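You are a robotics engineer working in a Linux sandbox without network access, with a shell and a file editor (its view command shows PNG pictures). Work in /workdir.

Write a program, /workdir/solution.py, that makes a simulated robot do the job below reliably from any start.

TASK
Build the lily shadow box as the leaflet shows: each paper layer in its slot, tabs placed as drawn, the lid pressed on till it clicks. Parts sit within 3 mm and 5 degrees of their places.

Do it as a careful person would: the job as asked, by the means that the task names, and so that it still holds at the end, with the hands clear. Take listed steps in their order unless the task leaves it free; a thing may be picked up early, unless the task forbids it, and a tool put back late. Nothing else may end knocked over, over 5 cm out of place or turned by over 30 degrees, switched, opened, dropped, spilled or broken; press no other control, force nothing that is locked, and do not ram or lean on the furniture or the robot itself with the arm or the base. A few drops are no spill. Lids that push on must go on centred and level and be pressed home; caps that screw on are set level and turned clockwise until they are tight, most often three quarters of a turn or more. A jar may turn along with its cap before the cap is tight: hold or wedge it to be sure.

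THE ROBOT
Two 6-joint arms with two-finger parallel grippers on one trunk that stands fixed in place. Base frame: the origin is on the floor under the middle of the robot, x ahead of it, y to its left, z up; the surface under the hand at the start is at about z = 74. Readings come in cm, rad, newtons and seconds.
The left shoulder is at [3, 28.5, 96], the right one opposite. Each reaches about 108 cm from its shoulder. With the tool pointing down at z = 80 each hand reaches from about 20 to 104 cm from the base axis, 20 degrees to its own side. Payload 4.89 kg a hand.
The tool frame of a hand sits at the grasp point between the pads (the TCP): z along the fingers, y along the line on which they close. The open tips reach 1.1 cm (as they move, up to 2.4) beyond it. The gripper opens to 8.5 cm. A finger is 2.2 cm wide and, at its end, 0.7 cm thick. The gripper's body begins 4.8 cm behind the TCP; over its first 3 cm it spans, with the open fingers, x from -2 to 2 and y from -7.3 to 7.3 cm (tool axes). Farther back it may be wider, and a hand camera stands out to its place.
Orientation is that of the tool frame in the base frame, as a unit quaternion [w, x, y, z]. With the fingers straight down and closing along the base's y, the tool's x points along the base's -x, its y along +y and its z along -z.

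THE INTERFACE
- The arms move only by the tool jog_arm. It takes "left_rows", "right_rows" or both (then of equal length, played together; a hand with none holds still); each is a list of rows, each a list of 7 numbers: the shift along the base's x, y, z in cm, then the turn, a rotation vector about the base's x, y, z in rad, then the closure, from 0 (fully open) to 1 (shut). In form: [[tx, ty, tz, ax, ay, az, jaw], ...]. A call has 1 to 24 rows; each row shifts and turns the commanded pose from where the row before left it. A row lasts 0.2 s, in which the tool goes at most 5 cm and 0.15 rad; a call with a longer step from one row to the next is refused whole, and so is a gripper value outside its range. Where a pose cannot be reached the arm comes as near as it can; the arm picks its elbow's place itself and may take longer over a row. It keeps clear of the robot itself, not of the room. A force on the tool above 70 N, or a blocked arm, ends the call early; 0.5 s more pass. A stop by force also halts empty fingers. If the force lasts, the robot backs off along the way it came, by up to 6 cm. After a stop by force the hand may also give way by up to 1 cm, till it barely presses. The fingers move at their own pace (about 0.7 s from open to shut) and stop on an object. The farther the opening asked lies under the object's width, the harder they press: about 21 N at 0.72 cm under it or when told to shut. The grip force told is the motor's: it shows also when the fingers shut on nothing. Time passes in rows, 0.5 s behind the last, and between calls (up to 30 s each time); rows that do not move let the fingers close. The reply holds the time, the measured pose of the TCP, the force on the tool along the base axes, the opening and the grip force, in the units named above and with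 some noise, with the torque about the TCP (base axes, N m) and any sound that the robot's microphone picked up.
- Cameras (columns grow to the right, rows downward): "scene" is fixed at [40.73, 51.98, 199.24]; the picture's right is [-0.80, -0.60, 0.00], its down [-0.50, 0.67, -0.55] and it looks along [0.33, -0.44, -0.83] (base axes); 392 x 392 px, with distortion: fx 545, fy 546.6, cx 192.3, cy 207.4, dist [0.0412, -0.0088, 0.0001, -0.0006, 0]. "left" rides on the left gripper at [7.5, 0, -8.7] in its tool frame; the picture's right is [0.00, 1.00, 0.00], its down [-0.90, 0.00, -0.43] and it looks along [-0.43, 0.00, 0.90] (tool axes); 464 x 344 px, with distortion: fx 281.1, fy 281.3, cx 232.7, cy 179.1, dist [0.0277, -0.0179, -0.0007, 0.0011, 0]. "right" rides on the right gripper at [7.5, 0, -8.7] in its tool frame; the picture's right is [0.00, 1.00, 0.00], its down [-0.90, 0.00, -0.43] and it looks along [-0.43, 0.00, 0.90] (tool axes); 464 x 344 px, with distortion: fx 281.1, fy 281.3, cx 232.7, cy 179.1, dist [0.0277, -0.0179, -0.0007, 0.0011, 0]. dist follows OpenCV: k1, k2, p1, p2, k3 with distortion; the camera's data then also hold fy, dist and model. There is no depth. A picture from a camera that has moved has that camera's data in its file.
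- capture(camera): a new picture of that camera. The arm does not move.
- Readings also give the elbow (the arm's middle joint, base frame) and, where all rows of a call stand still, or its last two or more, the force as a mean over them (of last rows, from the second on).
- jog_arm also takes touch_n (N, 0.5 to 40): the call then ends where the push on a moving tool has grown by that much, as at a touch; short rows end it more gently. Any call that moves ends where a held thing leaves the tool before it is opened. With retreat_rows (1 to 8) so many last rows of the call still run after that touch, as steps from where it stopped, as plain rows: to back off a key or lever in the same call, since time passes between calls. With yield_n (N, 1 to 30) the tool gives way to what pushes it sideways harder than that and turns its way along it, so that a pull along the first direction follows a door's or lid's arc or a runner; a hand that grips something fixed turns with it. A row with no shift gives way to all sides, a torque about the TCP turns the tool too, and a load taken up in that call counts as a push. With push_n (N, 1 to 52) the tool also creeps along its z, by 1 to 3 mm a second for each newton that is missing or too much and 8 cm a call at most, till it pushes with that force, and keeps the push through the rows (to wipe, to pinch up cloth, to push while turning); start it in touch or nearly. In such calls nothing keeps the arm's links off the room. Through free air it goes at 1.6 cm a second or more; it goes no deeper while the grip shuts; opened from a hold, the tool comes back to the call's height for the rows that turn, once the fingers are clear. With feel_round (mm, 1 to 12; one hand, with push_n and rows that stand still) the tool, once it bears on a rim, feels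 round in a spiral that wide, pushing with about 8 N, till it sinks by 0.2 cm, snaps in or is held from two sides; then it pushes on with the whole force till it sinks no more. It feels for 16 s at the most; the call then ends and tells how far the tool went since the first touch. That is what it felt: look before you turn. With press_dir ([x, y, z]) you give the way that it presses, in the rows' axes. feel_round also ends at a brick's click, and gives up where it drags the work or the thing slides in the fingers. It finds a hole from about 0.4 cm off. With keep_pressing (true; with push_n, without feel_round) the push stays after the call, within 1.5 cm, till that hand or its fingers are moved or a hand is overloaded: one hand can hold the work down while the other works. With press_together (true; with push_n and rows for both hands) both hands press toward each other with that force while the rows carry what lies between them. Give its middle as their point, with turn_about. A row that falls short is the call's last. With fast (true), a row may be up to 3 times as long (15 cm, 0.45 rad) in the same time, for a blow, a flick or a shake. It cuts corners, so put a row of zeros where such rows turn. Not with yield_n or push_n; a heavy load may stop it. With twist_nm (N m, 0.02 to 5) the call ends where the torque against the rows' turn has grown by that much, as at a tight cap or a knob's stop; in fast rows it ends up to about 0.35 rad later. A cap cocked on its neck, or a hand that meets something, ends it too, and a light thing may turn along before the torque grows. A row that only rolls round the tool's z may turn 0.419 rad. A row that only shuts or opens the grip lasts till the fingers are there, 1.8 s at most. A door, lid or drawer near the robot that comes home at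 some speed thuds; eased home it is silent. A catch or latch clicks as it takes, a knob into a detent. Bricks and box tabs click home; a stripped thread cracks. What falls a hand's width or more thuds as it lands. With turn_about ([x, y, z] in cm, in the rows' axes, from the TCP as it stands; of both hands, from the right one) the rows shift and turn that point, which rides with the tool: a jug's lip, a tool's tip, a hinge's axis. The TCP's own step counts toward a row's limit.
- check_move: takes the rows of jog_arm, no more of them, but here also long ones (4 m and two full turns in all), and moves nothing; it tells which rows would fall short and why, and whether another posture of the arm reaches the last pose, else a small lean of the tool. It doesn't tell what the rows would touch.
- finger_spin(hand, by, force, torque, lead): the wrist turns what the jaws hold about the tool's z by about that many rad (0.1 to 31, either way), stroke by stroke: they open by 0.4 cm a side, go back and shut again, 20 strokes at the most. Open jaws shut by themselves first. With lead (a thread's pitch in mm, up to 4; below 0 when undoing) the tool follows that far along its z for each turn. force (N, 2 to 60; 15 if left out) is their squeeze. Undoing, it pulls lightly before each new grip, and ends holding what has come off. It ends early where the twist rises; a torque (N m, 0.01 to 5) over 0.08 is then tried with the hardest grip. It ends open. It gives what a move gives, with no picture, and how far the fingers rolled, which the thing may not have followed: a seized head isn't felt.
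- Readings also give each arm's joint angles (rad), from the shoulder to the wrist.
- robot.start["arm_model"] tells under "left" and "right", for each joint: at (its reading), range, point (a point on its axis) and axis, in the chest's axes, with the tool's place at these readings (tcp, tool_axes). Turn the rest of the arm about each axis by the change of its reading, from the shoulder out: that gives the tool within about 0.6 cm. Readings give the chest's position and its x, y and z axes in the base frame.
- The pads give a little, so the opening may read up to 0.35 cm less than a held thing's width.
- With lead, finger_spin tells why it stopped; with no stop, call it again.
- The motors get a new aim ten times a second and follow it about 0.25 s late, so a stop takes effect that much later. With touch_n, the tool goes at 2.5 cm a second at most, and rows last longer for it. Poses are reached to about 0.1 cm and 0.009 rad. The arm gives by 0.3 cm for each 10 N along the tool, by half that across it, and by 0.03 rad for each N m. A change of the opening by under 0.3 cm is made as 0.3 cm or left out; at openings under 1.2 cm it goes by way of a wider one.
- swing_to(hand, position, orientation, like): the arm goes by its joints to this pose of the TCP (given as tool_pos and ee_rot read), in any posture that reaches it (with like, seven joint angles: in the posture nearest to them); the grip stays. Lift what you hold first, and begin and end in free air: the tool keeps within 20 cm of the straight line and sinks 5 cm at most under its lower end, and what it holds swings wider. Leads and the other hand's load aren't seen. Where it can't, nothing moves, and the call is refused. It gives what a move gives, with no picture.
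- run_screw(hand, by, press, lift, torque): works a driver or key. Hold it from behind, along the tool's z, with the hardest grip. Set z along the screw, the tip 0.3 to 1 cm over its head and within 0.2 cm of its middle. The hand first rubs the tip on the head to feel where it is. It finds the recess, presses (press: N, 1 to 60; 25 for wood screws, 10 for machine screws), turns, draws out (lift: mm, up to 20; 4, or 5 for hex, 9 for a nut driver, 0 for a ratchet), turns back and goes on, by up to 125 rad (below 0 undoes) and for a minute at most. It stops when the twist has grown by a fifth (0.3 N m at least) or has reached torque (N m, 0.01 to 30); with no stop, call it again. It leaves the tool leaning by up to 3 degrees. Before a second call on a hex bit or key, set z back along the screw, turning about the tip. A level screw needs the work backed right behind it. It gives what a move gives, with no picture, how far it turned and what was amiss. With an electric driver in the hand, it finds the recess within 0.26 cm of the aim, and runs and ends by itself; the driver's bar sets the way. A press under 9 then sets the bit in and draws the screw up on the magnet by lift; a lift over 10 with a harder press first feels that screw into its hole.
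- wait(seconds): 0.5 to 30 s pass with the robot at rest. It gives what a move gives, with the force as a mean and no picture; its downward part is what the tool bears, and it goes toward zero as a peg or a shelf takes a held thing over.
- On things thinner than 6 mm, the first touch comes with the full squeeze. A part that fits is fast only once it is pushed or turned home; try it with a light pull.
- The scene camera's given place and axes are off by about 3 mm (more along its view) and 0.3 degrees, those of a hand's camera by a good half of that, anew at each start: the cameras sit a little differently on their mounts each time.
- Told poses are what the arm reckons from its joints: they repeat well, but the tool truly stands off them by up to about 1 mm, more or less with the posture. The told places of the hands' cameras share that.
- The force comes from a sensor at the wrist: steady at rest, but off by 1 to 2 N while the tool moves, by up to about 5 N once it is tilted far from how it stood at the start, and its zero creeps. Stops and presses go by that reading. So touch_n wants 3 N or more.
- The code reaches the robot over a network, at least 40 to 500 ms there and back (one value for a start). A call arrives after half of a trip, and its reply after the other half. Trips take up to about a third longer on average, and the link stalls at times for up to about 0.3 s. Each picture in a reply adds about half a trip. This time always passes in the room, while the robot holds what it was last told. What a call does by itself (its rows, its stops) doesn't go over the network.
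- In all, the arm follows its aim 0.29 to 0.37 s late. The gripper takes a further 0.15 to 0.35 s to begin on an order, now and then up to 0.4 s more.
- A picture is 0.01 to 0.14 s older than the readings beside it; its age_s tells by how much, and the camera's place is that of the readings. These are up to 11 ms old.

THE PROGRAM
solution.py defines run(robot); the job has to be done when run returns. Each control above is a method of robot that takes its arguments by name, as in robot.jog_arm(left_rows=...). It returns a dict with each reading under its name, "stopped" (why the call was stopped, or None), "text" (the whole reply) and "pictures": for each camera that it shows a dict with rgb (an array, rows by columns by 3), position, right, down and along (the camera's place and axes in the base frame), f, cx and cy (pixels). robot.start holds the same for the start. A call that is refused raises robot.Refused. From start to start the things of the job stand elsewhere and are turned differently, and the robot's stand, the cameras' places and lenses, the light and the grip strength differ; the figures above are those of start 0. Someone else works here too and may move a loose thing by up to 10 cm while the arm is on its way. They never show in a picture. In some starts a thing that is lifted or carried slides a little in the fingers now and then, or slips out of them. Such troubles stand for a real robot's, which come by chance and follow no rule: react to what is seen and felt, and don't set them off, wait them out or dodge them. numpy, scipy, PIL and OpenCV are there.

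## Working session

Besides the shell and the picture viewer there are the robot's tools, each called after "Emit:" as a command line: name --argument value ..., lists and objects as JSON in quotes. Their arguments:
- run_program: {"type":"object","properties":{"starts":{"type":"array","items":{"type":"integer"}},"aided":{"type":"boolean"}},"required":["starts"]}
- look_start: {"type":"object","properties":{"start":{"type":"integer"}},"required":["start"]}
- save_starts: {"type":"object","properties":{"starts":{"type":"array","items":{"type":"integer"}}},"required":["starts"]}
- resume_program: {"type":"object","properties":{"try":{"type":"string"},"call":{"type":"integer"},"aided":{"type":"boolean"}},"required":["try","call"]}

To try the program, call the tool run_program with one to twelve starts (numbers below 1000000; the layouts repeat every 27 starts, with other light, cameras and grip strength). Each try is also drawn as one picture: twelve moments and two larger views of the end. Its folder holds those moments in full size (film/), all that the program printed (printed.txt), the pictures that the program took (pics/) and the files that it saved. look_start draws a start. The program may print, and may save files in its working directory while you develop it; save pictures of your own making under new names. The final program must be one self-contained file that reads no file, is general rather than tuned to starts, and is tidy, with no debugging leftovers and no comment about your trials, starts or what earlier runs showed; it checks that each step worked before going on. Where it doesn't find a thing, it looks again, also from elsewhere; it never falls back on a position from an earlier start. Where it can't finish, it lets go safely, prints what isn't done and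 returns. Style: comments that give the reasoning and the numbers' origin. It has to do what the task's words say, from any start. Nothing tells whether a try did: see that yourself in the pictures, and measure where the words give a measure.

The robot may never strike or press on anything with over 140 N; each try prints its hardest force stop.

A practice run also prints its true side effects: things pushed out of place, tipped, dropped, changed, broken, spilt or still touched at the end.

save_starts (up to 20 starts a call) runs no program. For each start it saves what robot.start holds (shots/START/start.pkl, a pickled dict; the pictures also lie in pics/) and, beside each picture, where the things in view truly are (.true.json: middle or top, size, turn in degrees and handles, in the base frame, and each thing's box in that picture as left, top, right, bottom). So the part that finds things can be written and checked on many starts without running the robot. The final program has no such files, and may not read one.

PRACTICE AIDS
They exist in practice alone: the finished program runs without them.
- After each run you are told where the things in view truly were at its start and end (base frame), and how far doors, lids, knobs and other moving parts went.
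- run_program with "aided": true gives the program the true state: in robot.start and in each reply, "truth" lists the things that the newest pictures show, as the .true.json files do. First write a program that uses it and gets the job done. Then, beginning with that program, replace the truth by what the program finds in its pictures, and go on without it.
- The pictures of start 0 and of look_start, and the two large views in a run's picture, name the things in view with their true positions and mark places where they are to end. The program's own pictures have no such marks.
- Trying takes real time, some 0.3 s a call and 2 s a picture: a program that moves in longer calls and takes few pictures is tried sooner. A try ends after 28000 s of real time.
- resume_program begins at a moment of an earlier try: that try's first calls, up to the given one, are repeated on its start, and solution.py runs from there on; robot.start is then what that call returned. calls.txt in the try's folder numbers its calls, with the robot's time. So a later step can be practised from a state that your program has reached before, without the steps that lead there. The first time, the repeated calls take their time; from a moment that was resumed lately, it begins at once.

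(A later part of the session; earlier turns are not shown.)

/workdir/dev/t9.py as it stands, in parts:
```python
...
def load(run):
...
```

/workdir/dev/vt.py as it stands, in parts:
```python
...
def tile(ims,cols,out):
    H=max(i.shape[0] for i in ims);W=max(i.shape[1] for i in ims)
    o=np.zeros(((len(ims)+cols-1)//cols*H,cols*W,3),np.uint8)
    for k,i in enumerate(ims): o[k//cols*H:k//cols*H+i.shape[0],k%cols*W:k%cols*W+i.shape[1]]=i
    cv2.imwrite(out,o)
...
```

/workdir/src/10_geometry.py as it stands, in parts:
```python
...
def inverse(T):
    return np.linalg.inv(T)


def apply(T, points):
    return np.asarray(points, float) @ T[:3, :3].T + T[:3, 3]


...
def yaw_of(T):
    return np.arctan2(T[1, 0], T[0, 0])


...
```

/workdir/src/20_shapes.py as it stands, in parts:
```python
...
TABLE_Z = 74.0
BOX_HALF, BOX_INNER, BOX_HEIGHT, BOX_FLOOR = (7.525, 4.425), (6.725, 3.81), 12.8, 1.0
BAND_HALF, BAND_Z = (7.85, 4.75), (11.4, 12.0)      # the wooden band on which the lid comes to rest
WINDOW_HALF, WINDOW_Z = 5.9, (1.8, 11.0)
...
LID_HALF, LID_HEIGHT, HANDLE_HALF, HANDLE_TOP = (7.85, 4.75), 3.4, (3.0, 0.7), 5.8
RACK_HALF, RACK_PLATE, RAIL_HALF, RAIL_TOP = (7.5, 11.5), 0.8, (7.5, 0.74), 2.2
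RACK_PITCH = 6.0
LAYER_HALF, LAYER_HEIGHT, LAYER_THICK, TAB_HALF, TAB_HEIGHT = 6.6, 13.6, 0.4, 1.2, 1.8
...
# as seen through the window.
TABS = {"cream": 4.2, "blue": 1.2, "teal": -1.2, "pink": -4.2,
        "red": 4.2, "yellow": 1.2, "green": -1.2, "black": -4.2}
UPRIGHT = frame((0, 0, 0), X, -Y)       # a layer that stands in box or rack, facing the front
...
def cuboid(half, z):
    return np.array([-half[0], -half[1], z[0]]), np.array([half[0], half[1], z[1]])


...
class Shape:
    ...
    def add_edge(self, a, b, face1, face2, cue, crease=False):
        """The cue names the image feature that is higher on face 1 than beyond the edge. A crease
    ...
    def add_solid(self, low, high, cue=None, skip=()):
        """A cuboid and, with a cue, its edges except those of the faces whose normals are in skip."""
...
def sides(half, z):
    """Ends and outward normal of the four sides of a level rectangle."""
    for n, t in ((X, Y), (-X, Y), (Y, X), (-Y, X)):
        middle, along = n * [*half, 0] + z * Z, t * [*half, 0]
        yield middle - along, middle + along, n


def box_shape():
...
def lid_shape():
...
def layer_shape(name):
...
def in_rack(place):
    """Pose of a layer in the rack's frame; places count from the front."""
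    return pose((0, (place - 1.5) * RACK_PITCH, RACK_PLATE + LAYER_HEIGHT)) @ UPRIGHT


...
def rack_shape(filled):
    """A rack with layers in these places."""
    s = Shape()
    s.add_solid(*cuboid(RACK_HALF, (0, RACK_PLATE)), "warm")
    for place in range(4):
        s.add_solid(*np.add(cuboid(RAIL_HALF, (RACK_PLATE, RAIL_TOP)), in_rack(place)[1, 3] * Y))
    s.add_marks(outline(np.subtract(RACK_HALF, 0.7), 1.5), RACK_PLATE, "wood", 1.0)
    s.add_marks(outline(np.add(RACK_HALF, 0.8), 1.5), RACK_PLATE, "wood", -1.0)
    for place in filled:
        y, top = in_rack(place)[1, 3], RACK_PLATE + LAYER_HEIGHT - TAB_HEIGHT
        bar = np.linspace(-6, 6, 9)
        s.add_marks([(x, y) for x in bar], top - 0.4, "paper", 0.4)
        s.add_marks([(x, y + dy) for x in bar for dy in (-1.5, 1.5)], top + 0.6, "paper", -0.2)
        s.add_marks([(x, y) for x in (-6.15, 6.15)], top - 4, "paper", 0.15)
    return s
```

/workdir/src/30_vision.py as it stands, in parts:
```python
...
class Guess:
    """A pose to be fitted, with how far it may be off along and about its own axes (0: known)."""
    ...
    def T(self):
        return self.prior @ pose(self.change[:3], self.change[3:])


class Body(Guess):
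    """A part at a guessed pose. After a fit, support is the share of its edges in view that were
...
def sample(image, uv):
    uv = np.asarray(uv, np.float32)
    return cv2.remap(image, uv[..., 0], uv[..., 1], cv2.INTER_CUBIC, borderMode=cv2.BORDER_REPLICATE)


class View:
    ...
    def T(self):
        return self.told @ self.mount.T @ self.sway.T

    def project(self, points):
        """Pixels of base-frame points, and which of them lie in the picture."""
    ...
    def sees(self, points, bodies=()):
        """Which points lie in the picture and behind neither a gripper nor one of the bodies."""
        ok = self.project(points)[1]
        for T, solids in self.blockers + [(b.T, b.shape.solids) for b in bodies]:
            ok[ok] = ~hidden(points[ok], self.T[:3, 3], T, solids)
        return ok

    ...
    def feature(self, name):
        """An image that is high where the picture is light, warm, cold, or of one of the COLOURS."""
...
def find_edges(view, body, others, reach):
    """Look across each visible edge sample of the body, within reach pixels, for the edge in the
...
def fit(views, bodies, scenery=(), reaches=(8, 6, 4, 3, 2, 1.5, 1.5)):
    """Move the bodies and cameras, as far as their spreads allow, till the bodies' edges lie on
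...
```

View /workdir/view/a.png

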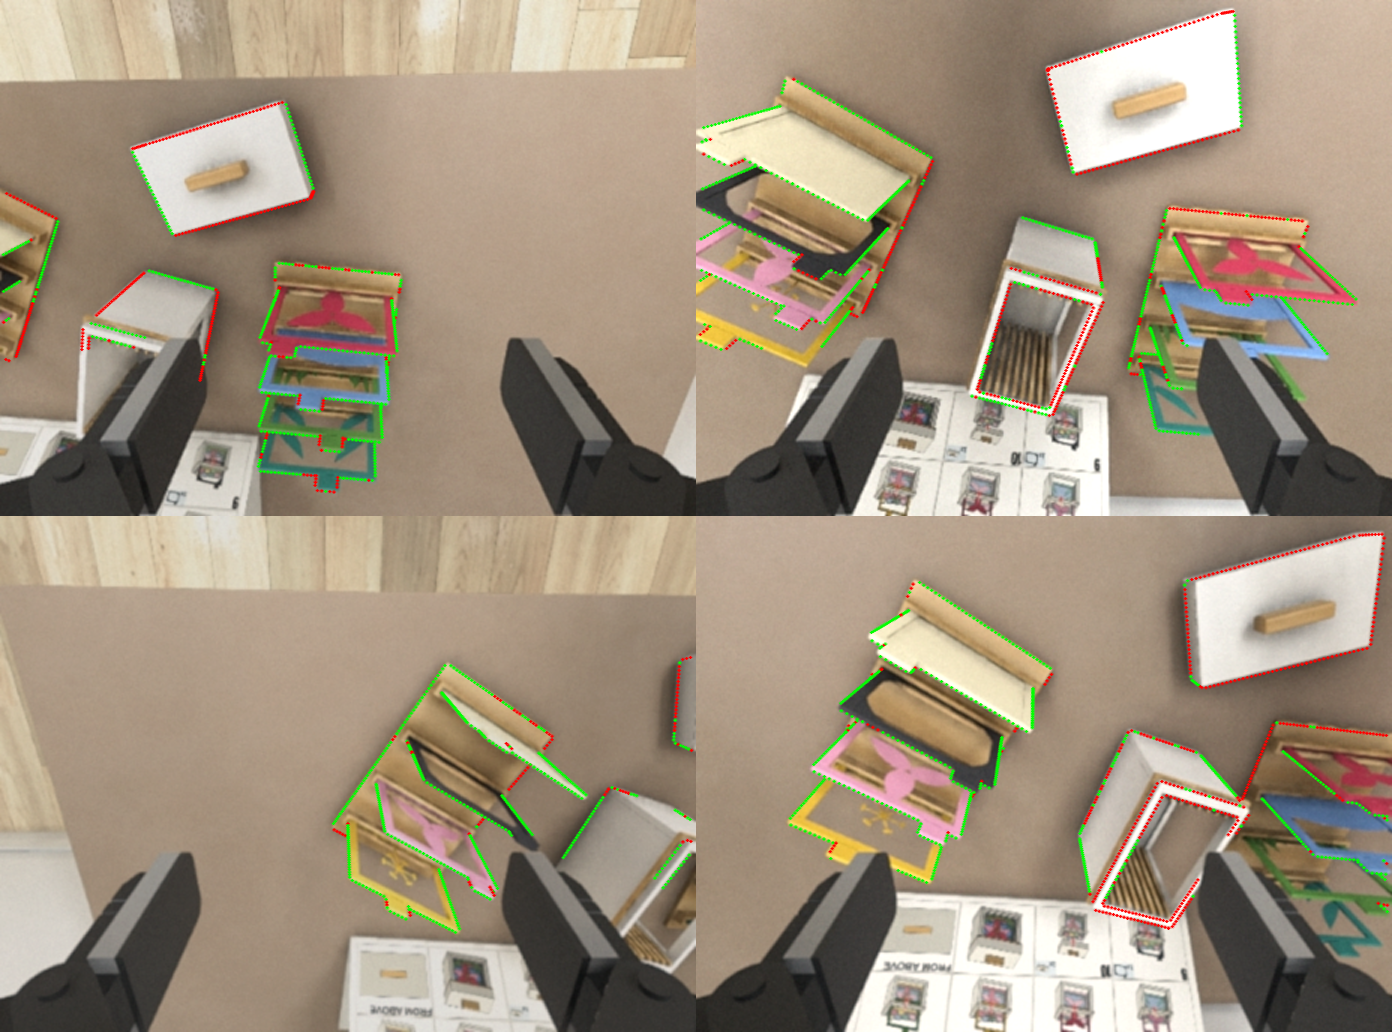

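```bash
cd /workdir && cat > dev/t11.py <<'E'
exec(open('dev/t9.py').read().split("if __name__")[0])
def collect(G,V,body,others,reach,sym=(1,1,1)):
    for v in V:
        P,n,o,w,l=find_edges(v,body,others,reach)
        if not len(P): continue
        own=apply(inverse(body.T),P)
        for p,pw,nn,oo,ww in zip(own,P,n,o,w):
            k=np.abs(body.shape.edges[:,0]-p).sum(1).argmin(); e=body.shape.edges[k]
            ax=[i for i in range(3) if abs(e[1][i])<.5]
            key=tuple((('xyz'[i]),round(float(abs(p[i]) if sym[i] else p[i]),2)) for i in ax)
            uv=v.project(pw)[0]
            g=[nn@(v.project(pw+0.05*body.T[:3,i]*(np.sign(p[i]) if abs(p[i])>1e-6 and sym[i] else 1))[0]-uv)/0.05 for i in ax]
            G.setdefault(key,[]).append((*g,oo,ww))
def show(G,damp=(20,20)):
    for k,a in sorted(G.items()):
        if len(a)<8: continue
        a=np.array(a); x=np.zeros(2)
        for _ in range(12):
            w=a[:,3]/(1+((a[:,2]-a[:,:2]@x)/.7)**2)**2; H=(a[:,:2].T*w)@a[:,:2]+np.diag(damp); x=np.linalg.solve(H,a[:,:2].T@(w*a[:,2]))
        print(k,len(a),'->',np.array([k[0][1],k[1][1]])+x,'sd',np.sqrt(np.diag(np.linalg.inv(H)))*.5,'median px %.2f'%np.median(a[:,2]))
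if __name__=='__main__':
  GR={};GL={n:{} for n in TABS};GB={};GD={}
  for run in sorted(glob.glob('runs/010*')):
    S,V,tr=load(run); V=V[1:]
    if 'rackL' not in tr or 'rackR' not in tr: continue
    K=[.03,.03,.01,0,0,.005]
    box=Body(box_shape(),tr['shadow box'],K); lid=Body(lid_shape(),tr['shadow box lid'],K)
    racks=[Body(rack_shape(range(4)),tr[n],K) for n in ('rackL','rackR')]
    L=[Body(layer_shape(n),tr[n],[.03,.02,.3,.03,.005,0]) for n in TABS]
    for v in V: v.sway=Guess(np.eye(4),[.05]*3+[.0005]*3)
    fit(V,[box,lid,*L],racks)
    for r in racks: collect(GR,V,r,[box,lid,*L],3)
    collect(GB,V,box,[lid,*L],2); collect(GD,V,lid,[box,*L],2)
    for n,l in zip(TABS,L): collect(GL[n],V,l,[box,lid,*racks,*[x for x in L if x is not l]],2,(0,0,1))
  print('rack');show(GR); print('box'); show(GB); print('lid'); show(GD)
  for n in TABS: print(n); show(GL[n],(20,1e6))
E
python3 dev/t11.py
```

```text
rack
(('x', 7.5), ('z', 0.0)) 3226 -> [7.689 0.46 ] sd [0.004 0.008] median px 0.02
(('x', 7.5), ('z', 0.8)) 1140 -> [7.737 0.659] sd [0.006 0.017] median px 1.21
(('y', 11.5), ('z', 0.0)) 2037 -> [11.764  0.505] sd [0.005 0.019] median px 1.04
(('y', 11.5), ('z', 0.8)) 637 -> [11.733  0.554] sd [0.009 0.022] median px 0.68
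box
(('x', 6.72), ('z', 12.8)) 547 -> [ 6.693 12.767] sd [0.003 0.007] median px 0.19
(('x', 6.73), ('z', 12.8)) 389 -> [ 6.7  12.76] sd [0.004 0.008] median px 0.14
(('x', 7.52), ('y', 4.42)) 427 -> [7.488 4.402] sd [0.008 0.009] median px -0.20
(('x', 7.52), ('y', 4.43)) 250 -> [7.491 4.408] sd [0.01 0.01] median px -0.23
(('x', 7.52), ('z', 0.0)) 237 -> [7.498 0.064] sd [0.018 0.038] median px -0.28
(('x', 7.52), ('z', 12.0)) 161 -> [ 7.482 11.955] sd [0.02  0.037] median px -0.08
(('x', 7.52), ('z', 12.8)) 231 -> [ 7.509 12.774] sd [0.009 0.016] median px -0.13
(('x', 7.53), ('y', 4.42)) 695 -> [7.504 4.388] sd [0.006 0.007] median px -0.22
(('x', 7.53), ('y', 4.43)) 441 -> [7.5   4.408] sd [0.008 0.008] median px -0.21
(('x', 7.53), ('z', 0.0)) 296 -> [7.491 0.048] sd [0.018 0.035] median px -0.33
(('x', 7.53), ('z', 12.0)) 200 -> [ 7.508 11.978] sd [0.017 0.028] median px -0.05
(('x', 7.53), ('z', 12.8)) 392 -> [ 7.519 12.78 ] sd [0.006 0.012] median px -0.12
(('y', 3.81), ('z', 12.8)) 1756 -> [ 3.784 12.777] sd [0.002 0.003] median px 0.14
(('y', 4.42), ('z', 0.0)) 855 -> [4.406 0.046] sd [0.01 0.02] median px -0.16
(('y', 4.42), ('z', 12.0)) 545 -> [ 4.408 11.981] sd [0.011 0.018] median px -0.00
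(('y', 4.42), ('z', 12.8)) 645 -> [ 4.415 12.774] sd [0.008 0.011] median px -0.13
(('y', 4.43), ('z', 0.0)) 650 -> [4.41  0.019] sd [0.013 0.026] median px -0.14
(('y', 4.43), ('z', 12.0)) 541 -> [ 4.404 11.958] sd [0.012 0.02 ] median px -0.01
(('y', 4.43), ('z', 12.8)) 292 -> [ 4.427 12.772] sd [0.01  0.015] median px -0.10
lid
(('x', 7.85), ('y', 4.75)) 616 -> [7.841 4.746] sd [0.006 0.005] median px -0.04
(('x', 7.85), ('z', 0.0)) 855 -> [ 7.846 -0.012] sd [0.004 0.013] median px -0.00
(('x', 7.85), ('z', 3.4)) 1071 -> [7.862 3.37 ] sd [0.004 0.01 ] median px -0.01
(('y', 4.75), ('z', 0.0)) 1333 -> [4.76  0.012] sd [0.003 0.013] median px 0.05
(('y', 4.75), ('z', 3.4)) 1932 -> [4.765 3.381] sd [0.003 0.008] median px 0.05
cream
(('x', -6.6), ('z', 0.2)) 829 -> [-6.6  0.2] sd [0.004 0.   ] median px 0.01
(('x', 3.0), ('z', 0.2)) 76 -> [3.066 0.2  ] sd [0.011 0.   ] median px -0.51
(('x', 5.4), ('z', 0.2)) 68 -> [5.368 0.2  ] sd [0.011 0.   ] median px -0.15
(('x', 6.6), ('z', 0.2)) 517 -> [6.611 0.2  ] sd [0.004 0.   ] median px 0.05
(('y', -1.8), ('z', 0.2)) 589 -> [-1.782  0.2  ] sd [0.007 0.   ] median px 0.06
(('y', 0.0), ('z', 0.2)) 107 -> [-0.079  0.2  ] sd [0.015 0.   ] median px -0.24
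blue
(('x', -6.6), ('z', 0.2)) 644 -> [-6.626  0.2  ] sd [0.004 0.   ] median px 0.12
(('x', -0.0), ('z', 0.2)) 103 -> [0.24 0.2 ] sd [0.011 0.   ] median px -1.34
(('x', 2.4), ('z', 0.2)) 111 -> [2.506 0.2  ] sd [0.012 0.   ] median px 0.45
(('x', 6.6), ('z', 0.2)) 871 -> [6.599 0.2  ] sd [0.004 0.   ] median px 0.00
(('y', -1.8), ('z', 0.2)) 666 -> [-1.775  0.2  ] sd [0.005 0.   ] median px 0.09
(('y', 0.0), ('z', 0.2)) 135 -> [-0.073  0.2  ] sd [0.011 0.   ] median px -0.32
teal
(('x', -6.6), ('z', 0.2)) 398 -> [-6.592  0.2  ] sd [0.005 0.   ] median px -0.06
(('x', -2.4), ('z', 0.2)) 73 -> [-2.583  0.2  ] sd [0.012 0.   ] median px 1.13
(('x', 0.0), ('z', 0.2)) 90 -> [-0.252  0.2  ] sd [0.011 0.   ] median px -1.57
(('x', 6.6), ('z', 0.2)) 734 -> [6.58 0.2 ] sd [0.004 0.   ] median px -0.09
(('y', -13.6), ('z', 0.2)) 19 -> [-13.605   0.2  ] sd [0.037 0.   ] median px 0.02
(('y', -1.8), ('z', 0.2)) 528 -> [-1.794  0.2  ] sd [0.006 0.   ] median px 0.02
(('y', 0.0), ('z', 0.2)) 97 -> [-0.064  0.2  ] sd [0.012 0.   ] median px -0.32
pink
(('x', -6.6), ('z', 0.2)) 812 -> [-6.594  0.2  ] sd [0.004 0.   ] median px -0.03
(('x', -5.4), ('z', 0.2)) 115 -> [-5.328  0.2  ] sd [0.01 0.  ] median px -0.51
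(('x', -3.0), ('z', 0.2)) 106 -> [-3.039  0.2  ] sd [0.009 0.   ] median px -0.25
(('x', 6.6), ('z', 0.2)) 489 -> [6.615 0.2  ] sd [0.004 0.   ] median px 0.08
(('y', -1.8), ('z', 0.2)) 569 -> [-1.783  0.2  ] sd [0.005 0.   ] median px 0.07
(('y', 0.0), ('z', 0.2)) 157 -> [-0.04  0.2 ] sd [0.009 0.   ] median px -0.18
red
(('x', -6.6), ('z', 0.2)) 658 -> [-6.594  0.2  ] sd [0.004 0.   ] median px -0.01
(('x', 3.0), ('z', 0.2)) 117 -> [3.055 0.2  ] sd [0.009 0.   ] median px -0.36
(('x', 5.4), ('z', 0.2)) 109 -> [5.332 0.2  ] sd [0.009 0.   ] median px -0.36
(('x', 6.6), ('z', 0.2)) 862 -> [6.576 0.2  ] sd [0.004 0.   ] median px -0.12
(('y', -1.8), ('z', 0.2)) 666 -> [-1.782  0.2  ] sd [0.007 0.   ] median px 0.07
(('y', -0.0), ('z', 0.2)) 176 -> [-0.03  0.2 ] sd [0.012 0.   ] median px -0.12
yellow
(('x', -6.6), ('z', 0.2)) 705 -> [-6.582  0.2  ] sd [0.004 0.   ] median px -0.09
(('x', 0.0), ('z', 0.2)) 82 -> [0.231 0.2  ] sd [0.012 0.   ] median px -1.45
(('x', 2.4), ('z', 0.2)) 68 -> [2.563 0.2  ] sd [0.011 0.   ] median px 1.09
(('x', 6.6), ('z', 0.2)) 412 -> [6.61 0.2 ] sd [0.005 0.   ] median px 0.03
(('y', -1.8), ('z', 0.2)) 499 -> [-1.784  0.2  ] sd [0.005 0.   ] median px 0.06
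(('y', 0.0), ('z', 0.2)) 84 -> [-0.046  0.2  ] sd [0.011 0.   ] median px -0.25
green
(('x', -6.6), ('z', 0.2)) 476 -> [-6.599  0.2  ] sd [0.005 0.   ] median px -0.01
(('x', -2.4), ('z', 0.2)) 82 -> [-2.567  0.2  ] sd [0.012 0.   ] median px 0.97
(('x', 0.0), ('z', 0.2)) 96 -> [-0.225  0.2  ] sd [0.012 0.   ] median px -1.30
(('x', 6.6), ('z', 0.2)) 799 -> [6.593 0.2  ] sd [0.004 0.   ] median px -0.04
(('y', -1.8), ('z', 0.2)) 604 -> [-1.79  0.2 ] sd [0.006 0.   ] median px 0.03
(('y', 0.0), ('z', 0.2)) 102 -> [-0.085  0.2  ] sd [0.013 0.   ] median px -0.38
black
(('x', -6.6), ('z', 0.2)) 854 -> [-6.571  0.2  ] sd [0.003 0.   ] median px -0.14
(('x', -5.4), ('z', 0.2)) 109 -> [-5.363  0.2  ] sd [0.008 0.   ] median px -0.27
(('x', -3.0), ('z', 0.2)) 101 -> [-3.056  0.2  ] sd [0.01 0.  ] median px -0.40
(('x', 6.6), ('z', 0.2)) 532 -> [6.578 0.2  ] sd [0.004 0.   ] median px -0.13
(('y', -1.8), ('z', 0.2)) 571 -> [-1.797  0.2  ] sd [0.006 0.   ] median px 0.01
(('y', -0.0), ('z', 0.2)) 150 -> [-0.017  0.2  ] sd [0.01 0.  ] median px -0.06
```

```bash
cd /workdir && python3 - <<'E'
p='src/20_shapes.py'; s=open(p).read()
s=s.replace('RACK_HALF, RACK_PLATE, RAIL_HALF, RAIL_TOP = (7.5, 11.5), 0.8, (7.5, 0.74), 2.2\nRACK_PITCH = 6.0','RACK_HALF, RACK_PLATE, RAIL_HALF, RAIL_TOP = (7.7, 11.75), 0.6, (7.5, 0.74), 2.2\nRACK_PITCH, RACK_FLOOR = 6.0, 0.8')
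s=s.replace('RACK_PLATE + LAYER_HEIGHT','RACK_FLOOR + LAYER_HEIGHT')
s=s.replace('1.2, "teal": -1.2','1.4, "teal": -1.4').replace('1.2, "green": -1.2','1.4, "green": -1.4')
s=s.replace('(7.525, 4.425), (6.725, 3.81)','(7.51, 4.41), (6.71, 3.8)')
open(p,'w').write(s)
E
cat > dev/t12.py <<'E'
exec(open('dev/t9.py').read().split("if __name__")[0])
ims=[]
for run in sorted(glob.glob('runs/010*')):
    S,V,tr=load(run); V=V[1:]
    xs,ys=np.arange(44,110,.5),np.arange(-75,75,.5)
    P=np.stack([*np.meshgrid(xs,ys,indexing='ij'),np.full((len(xs),len(ys)),TABLE_Z)],-1)
    ok=np.array([v.sees(P.reshape(-1,3)).reshape(P.shape[:2]) for v in V])
    f=np.array([sample(v.feature('table'),v.project(P)[0]) for v in V])
    bare=(f*ok).max(0)
    im=np.dstack([bare,bare,np.where(ok.any(0),bare,.5)])
    ims.append(np.clip(im*255,0,255).astype(np.uint8))
    b=bare>.5
    rows=np.flatnonzero(b[:,np.abs(ys)<50].mean(1)>.3); front=xs[rows[0]]
    cols=np.flatnonzero(b[(xs>front)&(xs<front+15)].mean(0)>.5)
    print(run[-2:],front,ys[cols[[0,-1]]])
tile(ims,4,'view/a.png')
E
python3 dev/t12.py; python3 dev/t10.py | awk 'NR%3==2'
```

```text
27 58.0 [-63.5  40.5]
28 58.0 [-64.  40.]
29 58.5 [-62.  31.]
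30 58.0 [-63.5  63. ]
31 58.0 [-63.5  63. ]
32 58.0 [-63.5  57. ]
33 58.0 [-64.   57.5]
34 58.0 [-63.5  63. ]
35 58.0 [-56.5  30.5]
36 58.0 [-62.5  63. ]
37 58.0 [-63.5  57.5]
38 58.0 [-64.  63.]
    0.95 ( 0.1  0.1    0) 0.99 (-0.0  0.2   -0) 0.74 ( 0.2  0.4    0) 0.74 ( 0.3 -0.4   -0) 3.4s
    0.97 ( 0.1 -0.2    0) 1.00 (-0.0 -0.2    0) 0.69 ( 0.1 -0.1    0) 0.76 ( 0.3 -0.5    0) 3.3s
    0.99 ( 0.1 -0.0   -0) 0.99 (-0.0  0.0   -0) 0.85 ( 0.5  0.2    0) 0.77 ( 0.2 -0.4    0) 3.2s
    0.99 ( 0.0  0.2   -0) 1.00 (-0.1  0.2   -0) 0.82 ( 0.2  0.5   -0) 0.83 ( 0.3 -0.2    0) 3.3s
    0.92 ( 0.1 -0.0    0) 1.00 ( 0.0 -0.1    0) 0.66 ( 0.3  0.1    0) 0.60 ( 0.3 -0.3    0) 3.4s
    0.97 (-0.1 -0.0    0) 1.00 (-0.2 -0.0    0) 0.83 ( 0.3  0.2    0) 0.69 ( 0.1 -0.5    0) 3.3s
    0.98 ( 0.1 -0.1   -1) 1.00 ( 0.0 -0.2   -0) 0.70 ( 0.5  0.0   -0) 0.74 ( 0.2 -0.4    0) 3.3s
    0.99 (-0.1  0.1    0) 1.00 (-0.1  0.1    0) 0.71 ( 0.2  0.2    0) 0.79 ( 0.3 -0.2    0) 3.3s
    0.94 ( 0.2  0.2   -0) 0.98 ( 0.1  0.3    0) 0.85 ( 0.5  0.5    0) 0.70 ( 0.4  0.0    0) 3.1s
    0.97 ( 0.2  0.2   -0) 0.97 ( 0.1  0.3   -0) 0.78 ( 0.6  0.3   -0) 0.76 ( 0.2 -0.2    0) 3.2s
    0.97 (-0.0  0.1    0) 1.00 (-0.1  0.1    0) 0.77 ( 0.4  0.5    0) 0.92 ( 0.2 -0.5    0) 3.1s
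    1.00 (-0.1 -0.0   -0) 1.00 (-0.2  0.0    0) 0.72 (-0.1  0.4    0) 0.89 ( 0.0 -0.5   -0) 3.3s
```

View /workdir/view/a.png

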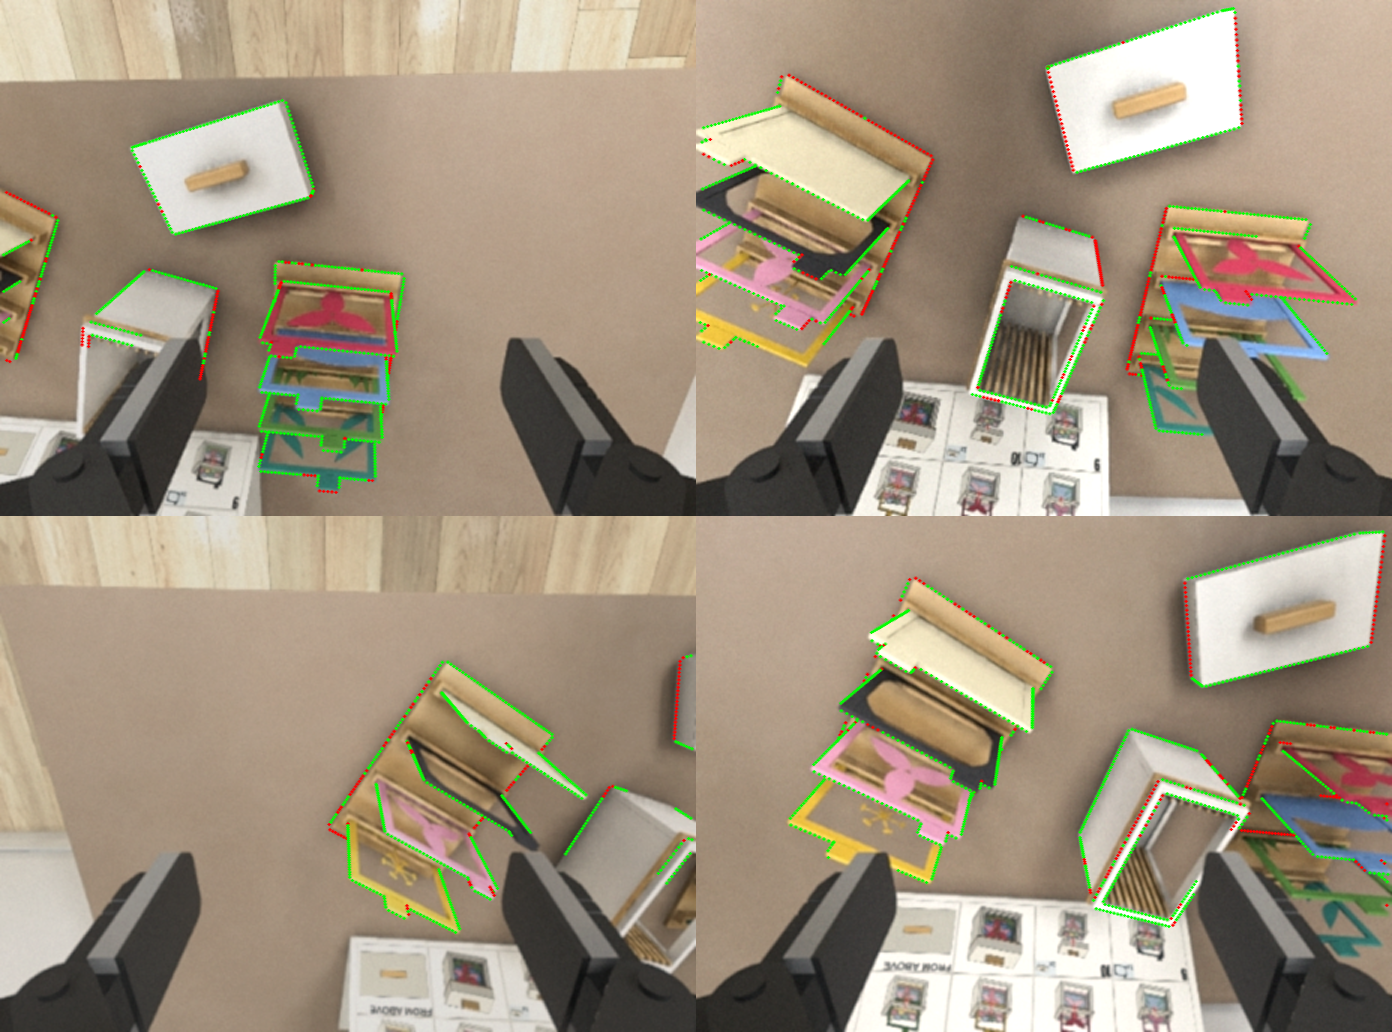

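```bash
cd /workdir && python3 - <<'E'
p='src/20_shapes.py'; s=open(p).read()
s=s.replace('''    s.add_solid(*cuboid(RACK_HALF, (0, RACK_PLATE)), "warm")
''','''    s.add_solid(*cuboid(RACK_HALF, (0, RACK_PLATE)))
    for a, b, n in sides(RACK_HALF, RACK_PLATE):
        s.add_edge(a, b, Z, n, "warm", crease=True)
''')
open(p,'w').write(s)
E
python3 dev/t10.py | awk 'NR%3==2'; python3 dev/t12.py >/dev/null
```

```text
    0.96 ( 0.1  0.1    0) 0.98 (-0.0  0.1   -0) 0.82 ( 0.2  0.0    0) 0.91 ( 0.2 -0.2   -0) 3.4s
    0.98 ( 0.0 -0.3    0) 1.00 (-0.1 -0.3    0) 0.84 ( 0.1 -0.1    0) 0.79 ( 0.2 -0.5    0) 3.2s
    0.99 ( 0.1  0.1   -0) 0.99 ( 0.1  0.1   -0) 0.87 ( 0.4  0.1   -0) 0.86 ( 0.2 -0.2    0) 3.2s
    0.99 ( 0.1  0.2   -0) 1.00 (-0.1  0.2   -0) 0.79 ( 0.2  0.2   -0) 0.88 ( 0.2 -0.1    0) 3.2s
    0.93 ( 0.1 -0.0    0) 1.00 ( 0.0 -0.1    0) 0.70 ( 0.2 -0.2    0) 0.77 ( 0.3 -0.2    0) 3.6s
    0.97 (-0.1 -0.0    0) 1.00 (-0.2 -0.0    0) 0.87 ( 0.1  0.2   -0) 0.91 ( 0.0 -0.4    0) 3.4s
    0.98 ( 0.1 -0.1   -1) 1.00 ( 0.0 -0.1   -0) 0.78 ( 0.4  0.1   -0) 0.91 ( 0.1 -0.4    0) 3.4s
    0.99 (-0.1  0.1    0) 0.99 (-0.1  0.1    0) 0.88 ( 0.1  0.2   -0) 0.87 ( 0.1 -0.1    0) 3.4s
    0.94 ( 0.2  0.2   -0) 0.98 ( 0.1  0.2    0) 0.91 ( 0.4  0.5    0) 0.86 ( 0.3 -0.1    0) 3.4s
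    0.97 ( 0.2  0.2   -0) 0.99 ( 0.1  0.2    0) 0.78 ( 0.4  0.1   -0) 0.80 ( 0.2 -0.1    1) 3.6s
    0.97 (-0.0  0.1    0) 1.00 (-0.1  0.1    0) 0.69 ( 0.2 -0.0   -0) 0.96 ( 0.1 -0.4    0) 3.4s
    1.00 (-0.1 -0.1   -0) 1.00 (-0.2 -0.0    0) 0.80 (-0.1  0.3    0) 0.91 ( 0.0 -0.4   -0) 3.7s
```

View /workdir/view/a.png

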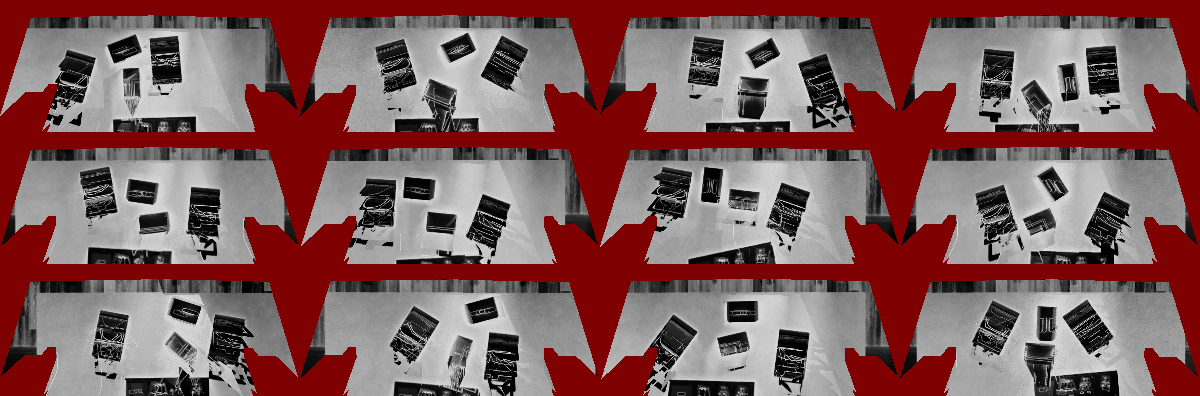

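```bash
cd /workdir && sed -n 1,26p runs/009_start6/printed.txt | cut -c1-150; sed -n 27,62p runs/009_start6/printed.txt | cut -c1-200 | grep -v "^\[{" | head -45
```

```text
lid grip 1.4 [ 0.3 -0.1  0.3]
[-0.3, 0.0, -1.0]
(0, 0, -0.5) [-0.01  0.01 -0.51] [0.    0.003 0.   ] [-0.052  0.012 -0.51 ]
(0, 0, -0.5) [ 0.03 -0.01 -0.44] [-0.    -0.003 -0.   ] [ 0.072 -0.012 -0.44 ]
(0.05, 0, 0) [ 0.   -0.01 -0.02] [0. 0. 0.] [ 0.   -0.01 -0.02]
(0.05, 0, 0) [ 0.09  0.02 -0.04] [0.    0.003 0.   ] [ 0.048  0.022 -0.04 ]
(0.05, 0, 0) [0.   0.01 0.01] [-0.    -0.003 -0.   ] [0.042 0.008 0.01 ]
(-0.05, 0, 0) [ 0.   -0.01  0.  ] [0. 0. 0.] [ 0.   -0.01  0.  ]
(-0.05, 0, 0) [-0.09  0.   -0.01] [0. 0. 0.] [-0.09  0.   -0.01]
(-0.05, 0, 0) [-0.01 -0.01  0.  ] [0. 0. 0.] [-0.01 -0.01  0.  ]
(0, 0.05, 0) [-0.01  0.09 -0.04] [0. 0. 0.] [-0.01  0.09 -0.04]
(0, 0.05, 0) [0.   0.   0.01] [0. 0. 0.] [0.   0.   0.01]
(0, 0.05, 0) [0.01 0.12 0.05] [0.    0.003 0.   ] [-0.032  0.122  0.05 ]
(0, -0.05, 0) [-0.01 -0.11 -0.04] [-0.    -0.003 -0.   ] [ 0.032 -0.112 -0.04 ]
(0, -0.05, 0) [0. 0. 0.] [0. 0. 0.] [0. 0. 0.]
(0, -0.05, 0) [0. 0. 0.] [0. 0. 0.] [0. 0. 0.]
(0, 0, 0) [0. 0. 0.] [0. 0. 0.] [0. 0. 0.]
(0, 0, 0) [0. 0. 0.] [0. 0. 0.] [0. 0. 0.]
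(0, 0, 0) [-0.01  0.    0.  ] [0. 0. 0.] [-0.01  0.    0.  ]
(0, 0, 0.5) [ 0.01 -0.03  0.51] [0.    0.003 0.   ] [-0.032 -0.028  0.51 ]
(0, 0, 0.5) [0.01 0.02 0.49] [-0.    -0.003 -0.   ] [0.052 0.018 0.49 ]
(0, 0, -0.5) [-0.03 -0.03 -0.5 ] [0.    0.003 0.   ] [-0.072 -0.028 -0.5  ]
(0, 0, -0.5) [ 0.03  0.01 -0.42] [-0.    -0.003 -0.   ] [ 0.072  0.008 -0.42 ]
[{'name': 'shadow box', 'centre': [77.3, -3.2, 80.4], 'size': [15.7, 9.5, 12.8], 'yaw': 84.0, 'tilt': 0, 'foot_top_z': [74.0, 86.8]}, {'name': 'shadow
   [95 stopped: stopped in row 8 (right hand): the force on the tool changed by as much as was asked; the commanded pose now l]
12.149999999999991 [-0.4  0.1  0.6]
[-0.01  0.04 12.14] [-0.3  0.4  2.2]
[-0.01  0.04 12.13] [-0.7 -0.1  6.3]
[-0.01  0.05 12.13] [-1.1  0.1  8.1]
[-0.01  0.05 12.12] [-1.6 -0.3 11.6]
[ 0.    0.06 12.12] [-2.  -0.5 13.7]
[ 0.    0.06 12.12] [-2.3 -0.6 15.4]
   [103 heard: snap]
[-0.02  0.03 12.  ] [-4.2 -1.7 17.3]
[-0.02  0.03 11.99] [-3.  -1.  18.9]
[-0.03  0.06 11.78] [-2.6 -0.7 18.3]
[-0.03  0.07 11.74] [-2.8 -0.6 19.4]
[-0.03  0.09 11.6 ] [-2.5 -0.9 20.1]
[-0.03  0.08 11.6 ] [-2.   1.3 22.1]
[-0.03  0.08 11.6 ] [-2.7  0.9 25.6]
[-0.02  0.08 11.59] [-2.9  0.9 27.5]
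time_s: 174.3
left_tool_pos: [61.15, 1.99, 100.85]
left_ee_rot: [0.316, 0.088, 0.94, -0.093]
left_contact_force: [-0.2, 1.8, 0.2]
left_mean force: [-0.23, 1.9, 0.22]
left_moment: [-0.19, -0.04, -0.13]
left_grip_width: 8.53
left_grasp_force: 0.0
left_joint angles: [0.443, 0.298, 0.0, 1.902, 2.869, 1.611, 0.243]
left_elbow: [17.0, 36.01, 136.61]
right_tool_pos: [77.28, -3.12, 91.79]
right_ee_rot: [0.002, -0.667, 0.745, -0.001]
right_contact_force: [-2.9, 0.9, 27.5]
right_mean force: [-2.95, 0.73, 27.44]
right_moment: [-0.07, 0.32, 0.0]
right_grip_width: 1.4
right_grasp_force: 20.5
right_joint angles: [0.333, 0.843, 0.0, 0.942, 1.791, 1.571, -1.127]
right_elbow: [35.8, -30.99, 124.28]
right joints allow a turn about the tool's z of: [4.189, -1.92]
```

```bash
cd /workdir && cat > dev/t13.py <<'E'
exec(open('dev/t9.py').read().split("if __name__")[0])
def window_contrast(views, box, others):
    T=box.T
    out=[]
    for sign in (1,-1):
        ring=np.array([(x,z) for x in (-WINDOW_HALF,WINDOW_HALF) for z in np.linspace(WINDOW_Z[0]+.8,WINDOW_Z[1]-.8,10)]+[(x,WINDOW_Z[0]) for x in np.linspace(-5,5,12)])
        inward=np.array([(-np.sign(x),0) if abs(x)>5.5 else (0,1) for x,z in ring])
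        vals=[]
        for y in (BOX_HALF[1]+.05,BOX_INNER[1]-.05):
          P=[apply(T,np.insert(ring+d*inward,1,-sign*y,axis=1)) for d in (.45,-.4)]
          for v in views:
            ok=v.sees(P[0],[box,*others])&v.sees(P[1],[box,*others])
            a,b=(sample(v.image,v.project(p)[0][None])[0] for p in P)
            vals+=list(np.linalg.norm(a-b,axis=1)[ok])
        out.append((len(vals),round(float(np.median(vals)),2) if vals else None))
    return out
for run in sorted(glob.glob('runs/010*')):
    S,V,tr=load(run); V=V[1:]
    K=[.3,.3,.01,0,0,.005]
    box=Body(box_shape(),tr['shadow box'],K); lid=Body(lid_shape(),tr['shadow box lid'],K)
    L=[Body(layer_shape(n),tr[n]) for n in TABS]
    fit(V,[box,lid],L)
    print(run[-2:],round(np.degrees(yaw_of(box.T))),window_contrast(V,box,[lid,*L]))
E
python3 dev/t13.py
```

```text
27 -177 [(49, 0.64), (32, 0.03)]
28 -112 [(98, 0.65), (0, None)]
29 -95 [(117, 0.66), (0, None)]
30 -144 [(79, 0.51), (0, None)]
31 97 [(0, None), (116, 0.04)]
32 84 [(0, None), (108, 0.05)]
33 84 [(0, None), (120, 0.04)]
34 113 [(0, None), (118, 0.05)]
35 -129 [(64, 0.62), (20, 0.12)]
36 162 [(12, 0.3), (60, 0.07)]
37 103 [(0, None), (116, 0.03)]
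38 -95 [(103, 0.92), (0, None)]
```

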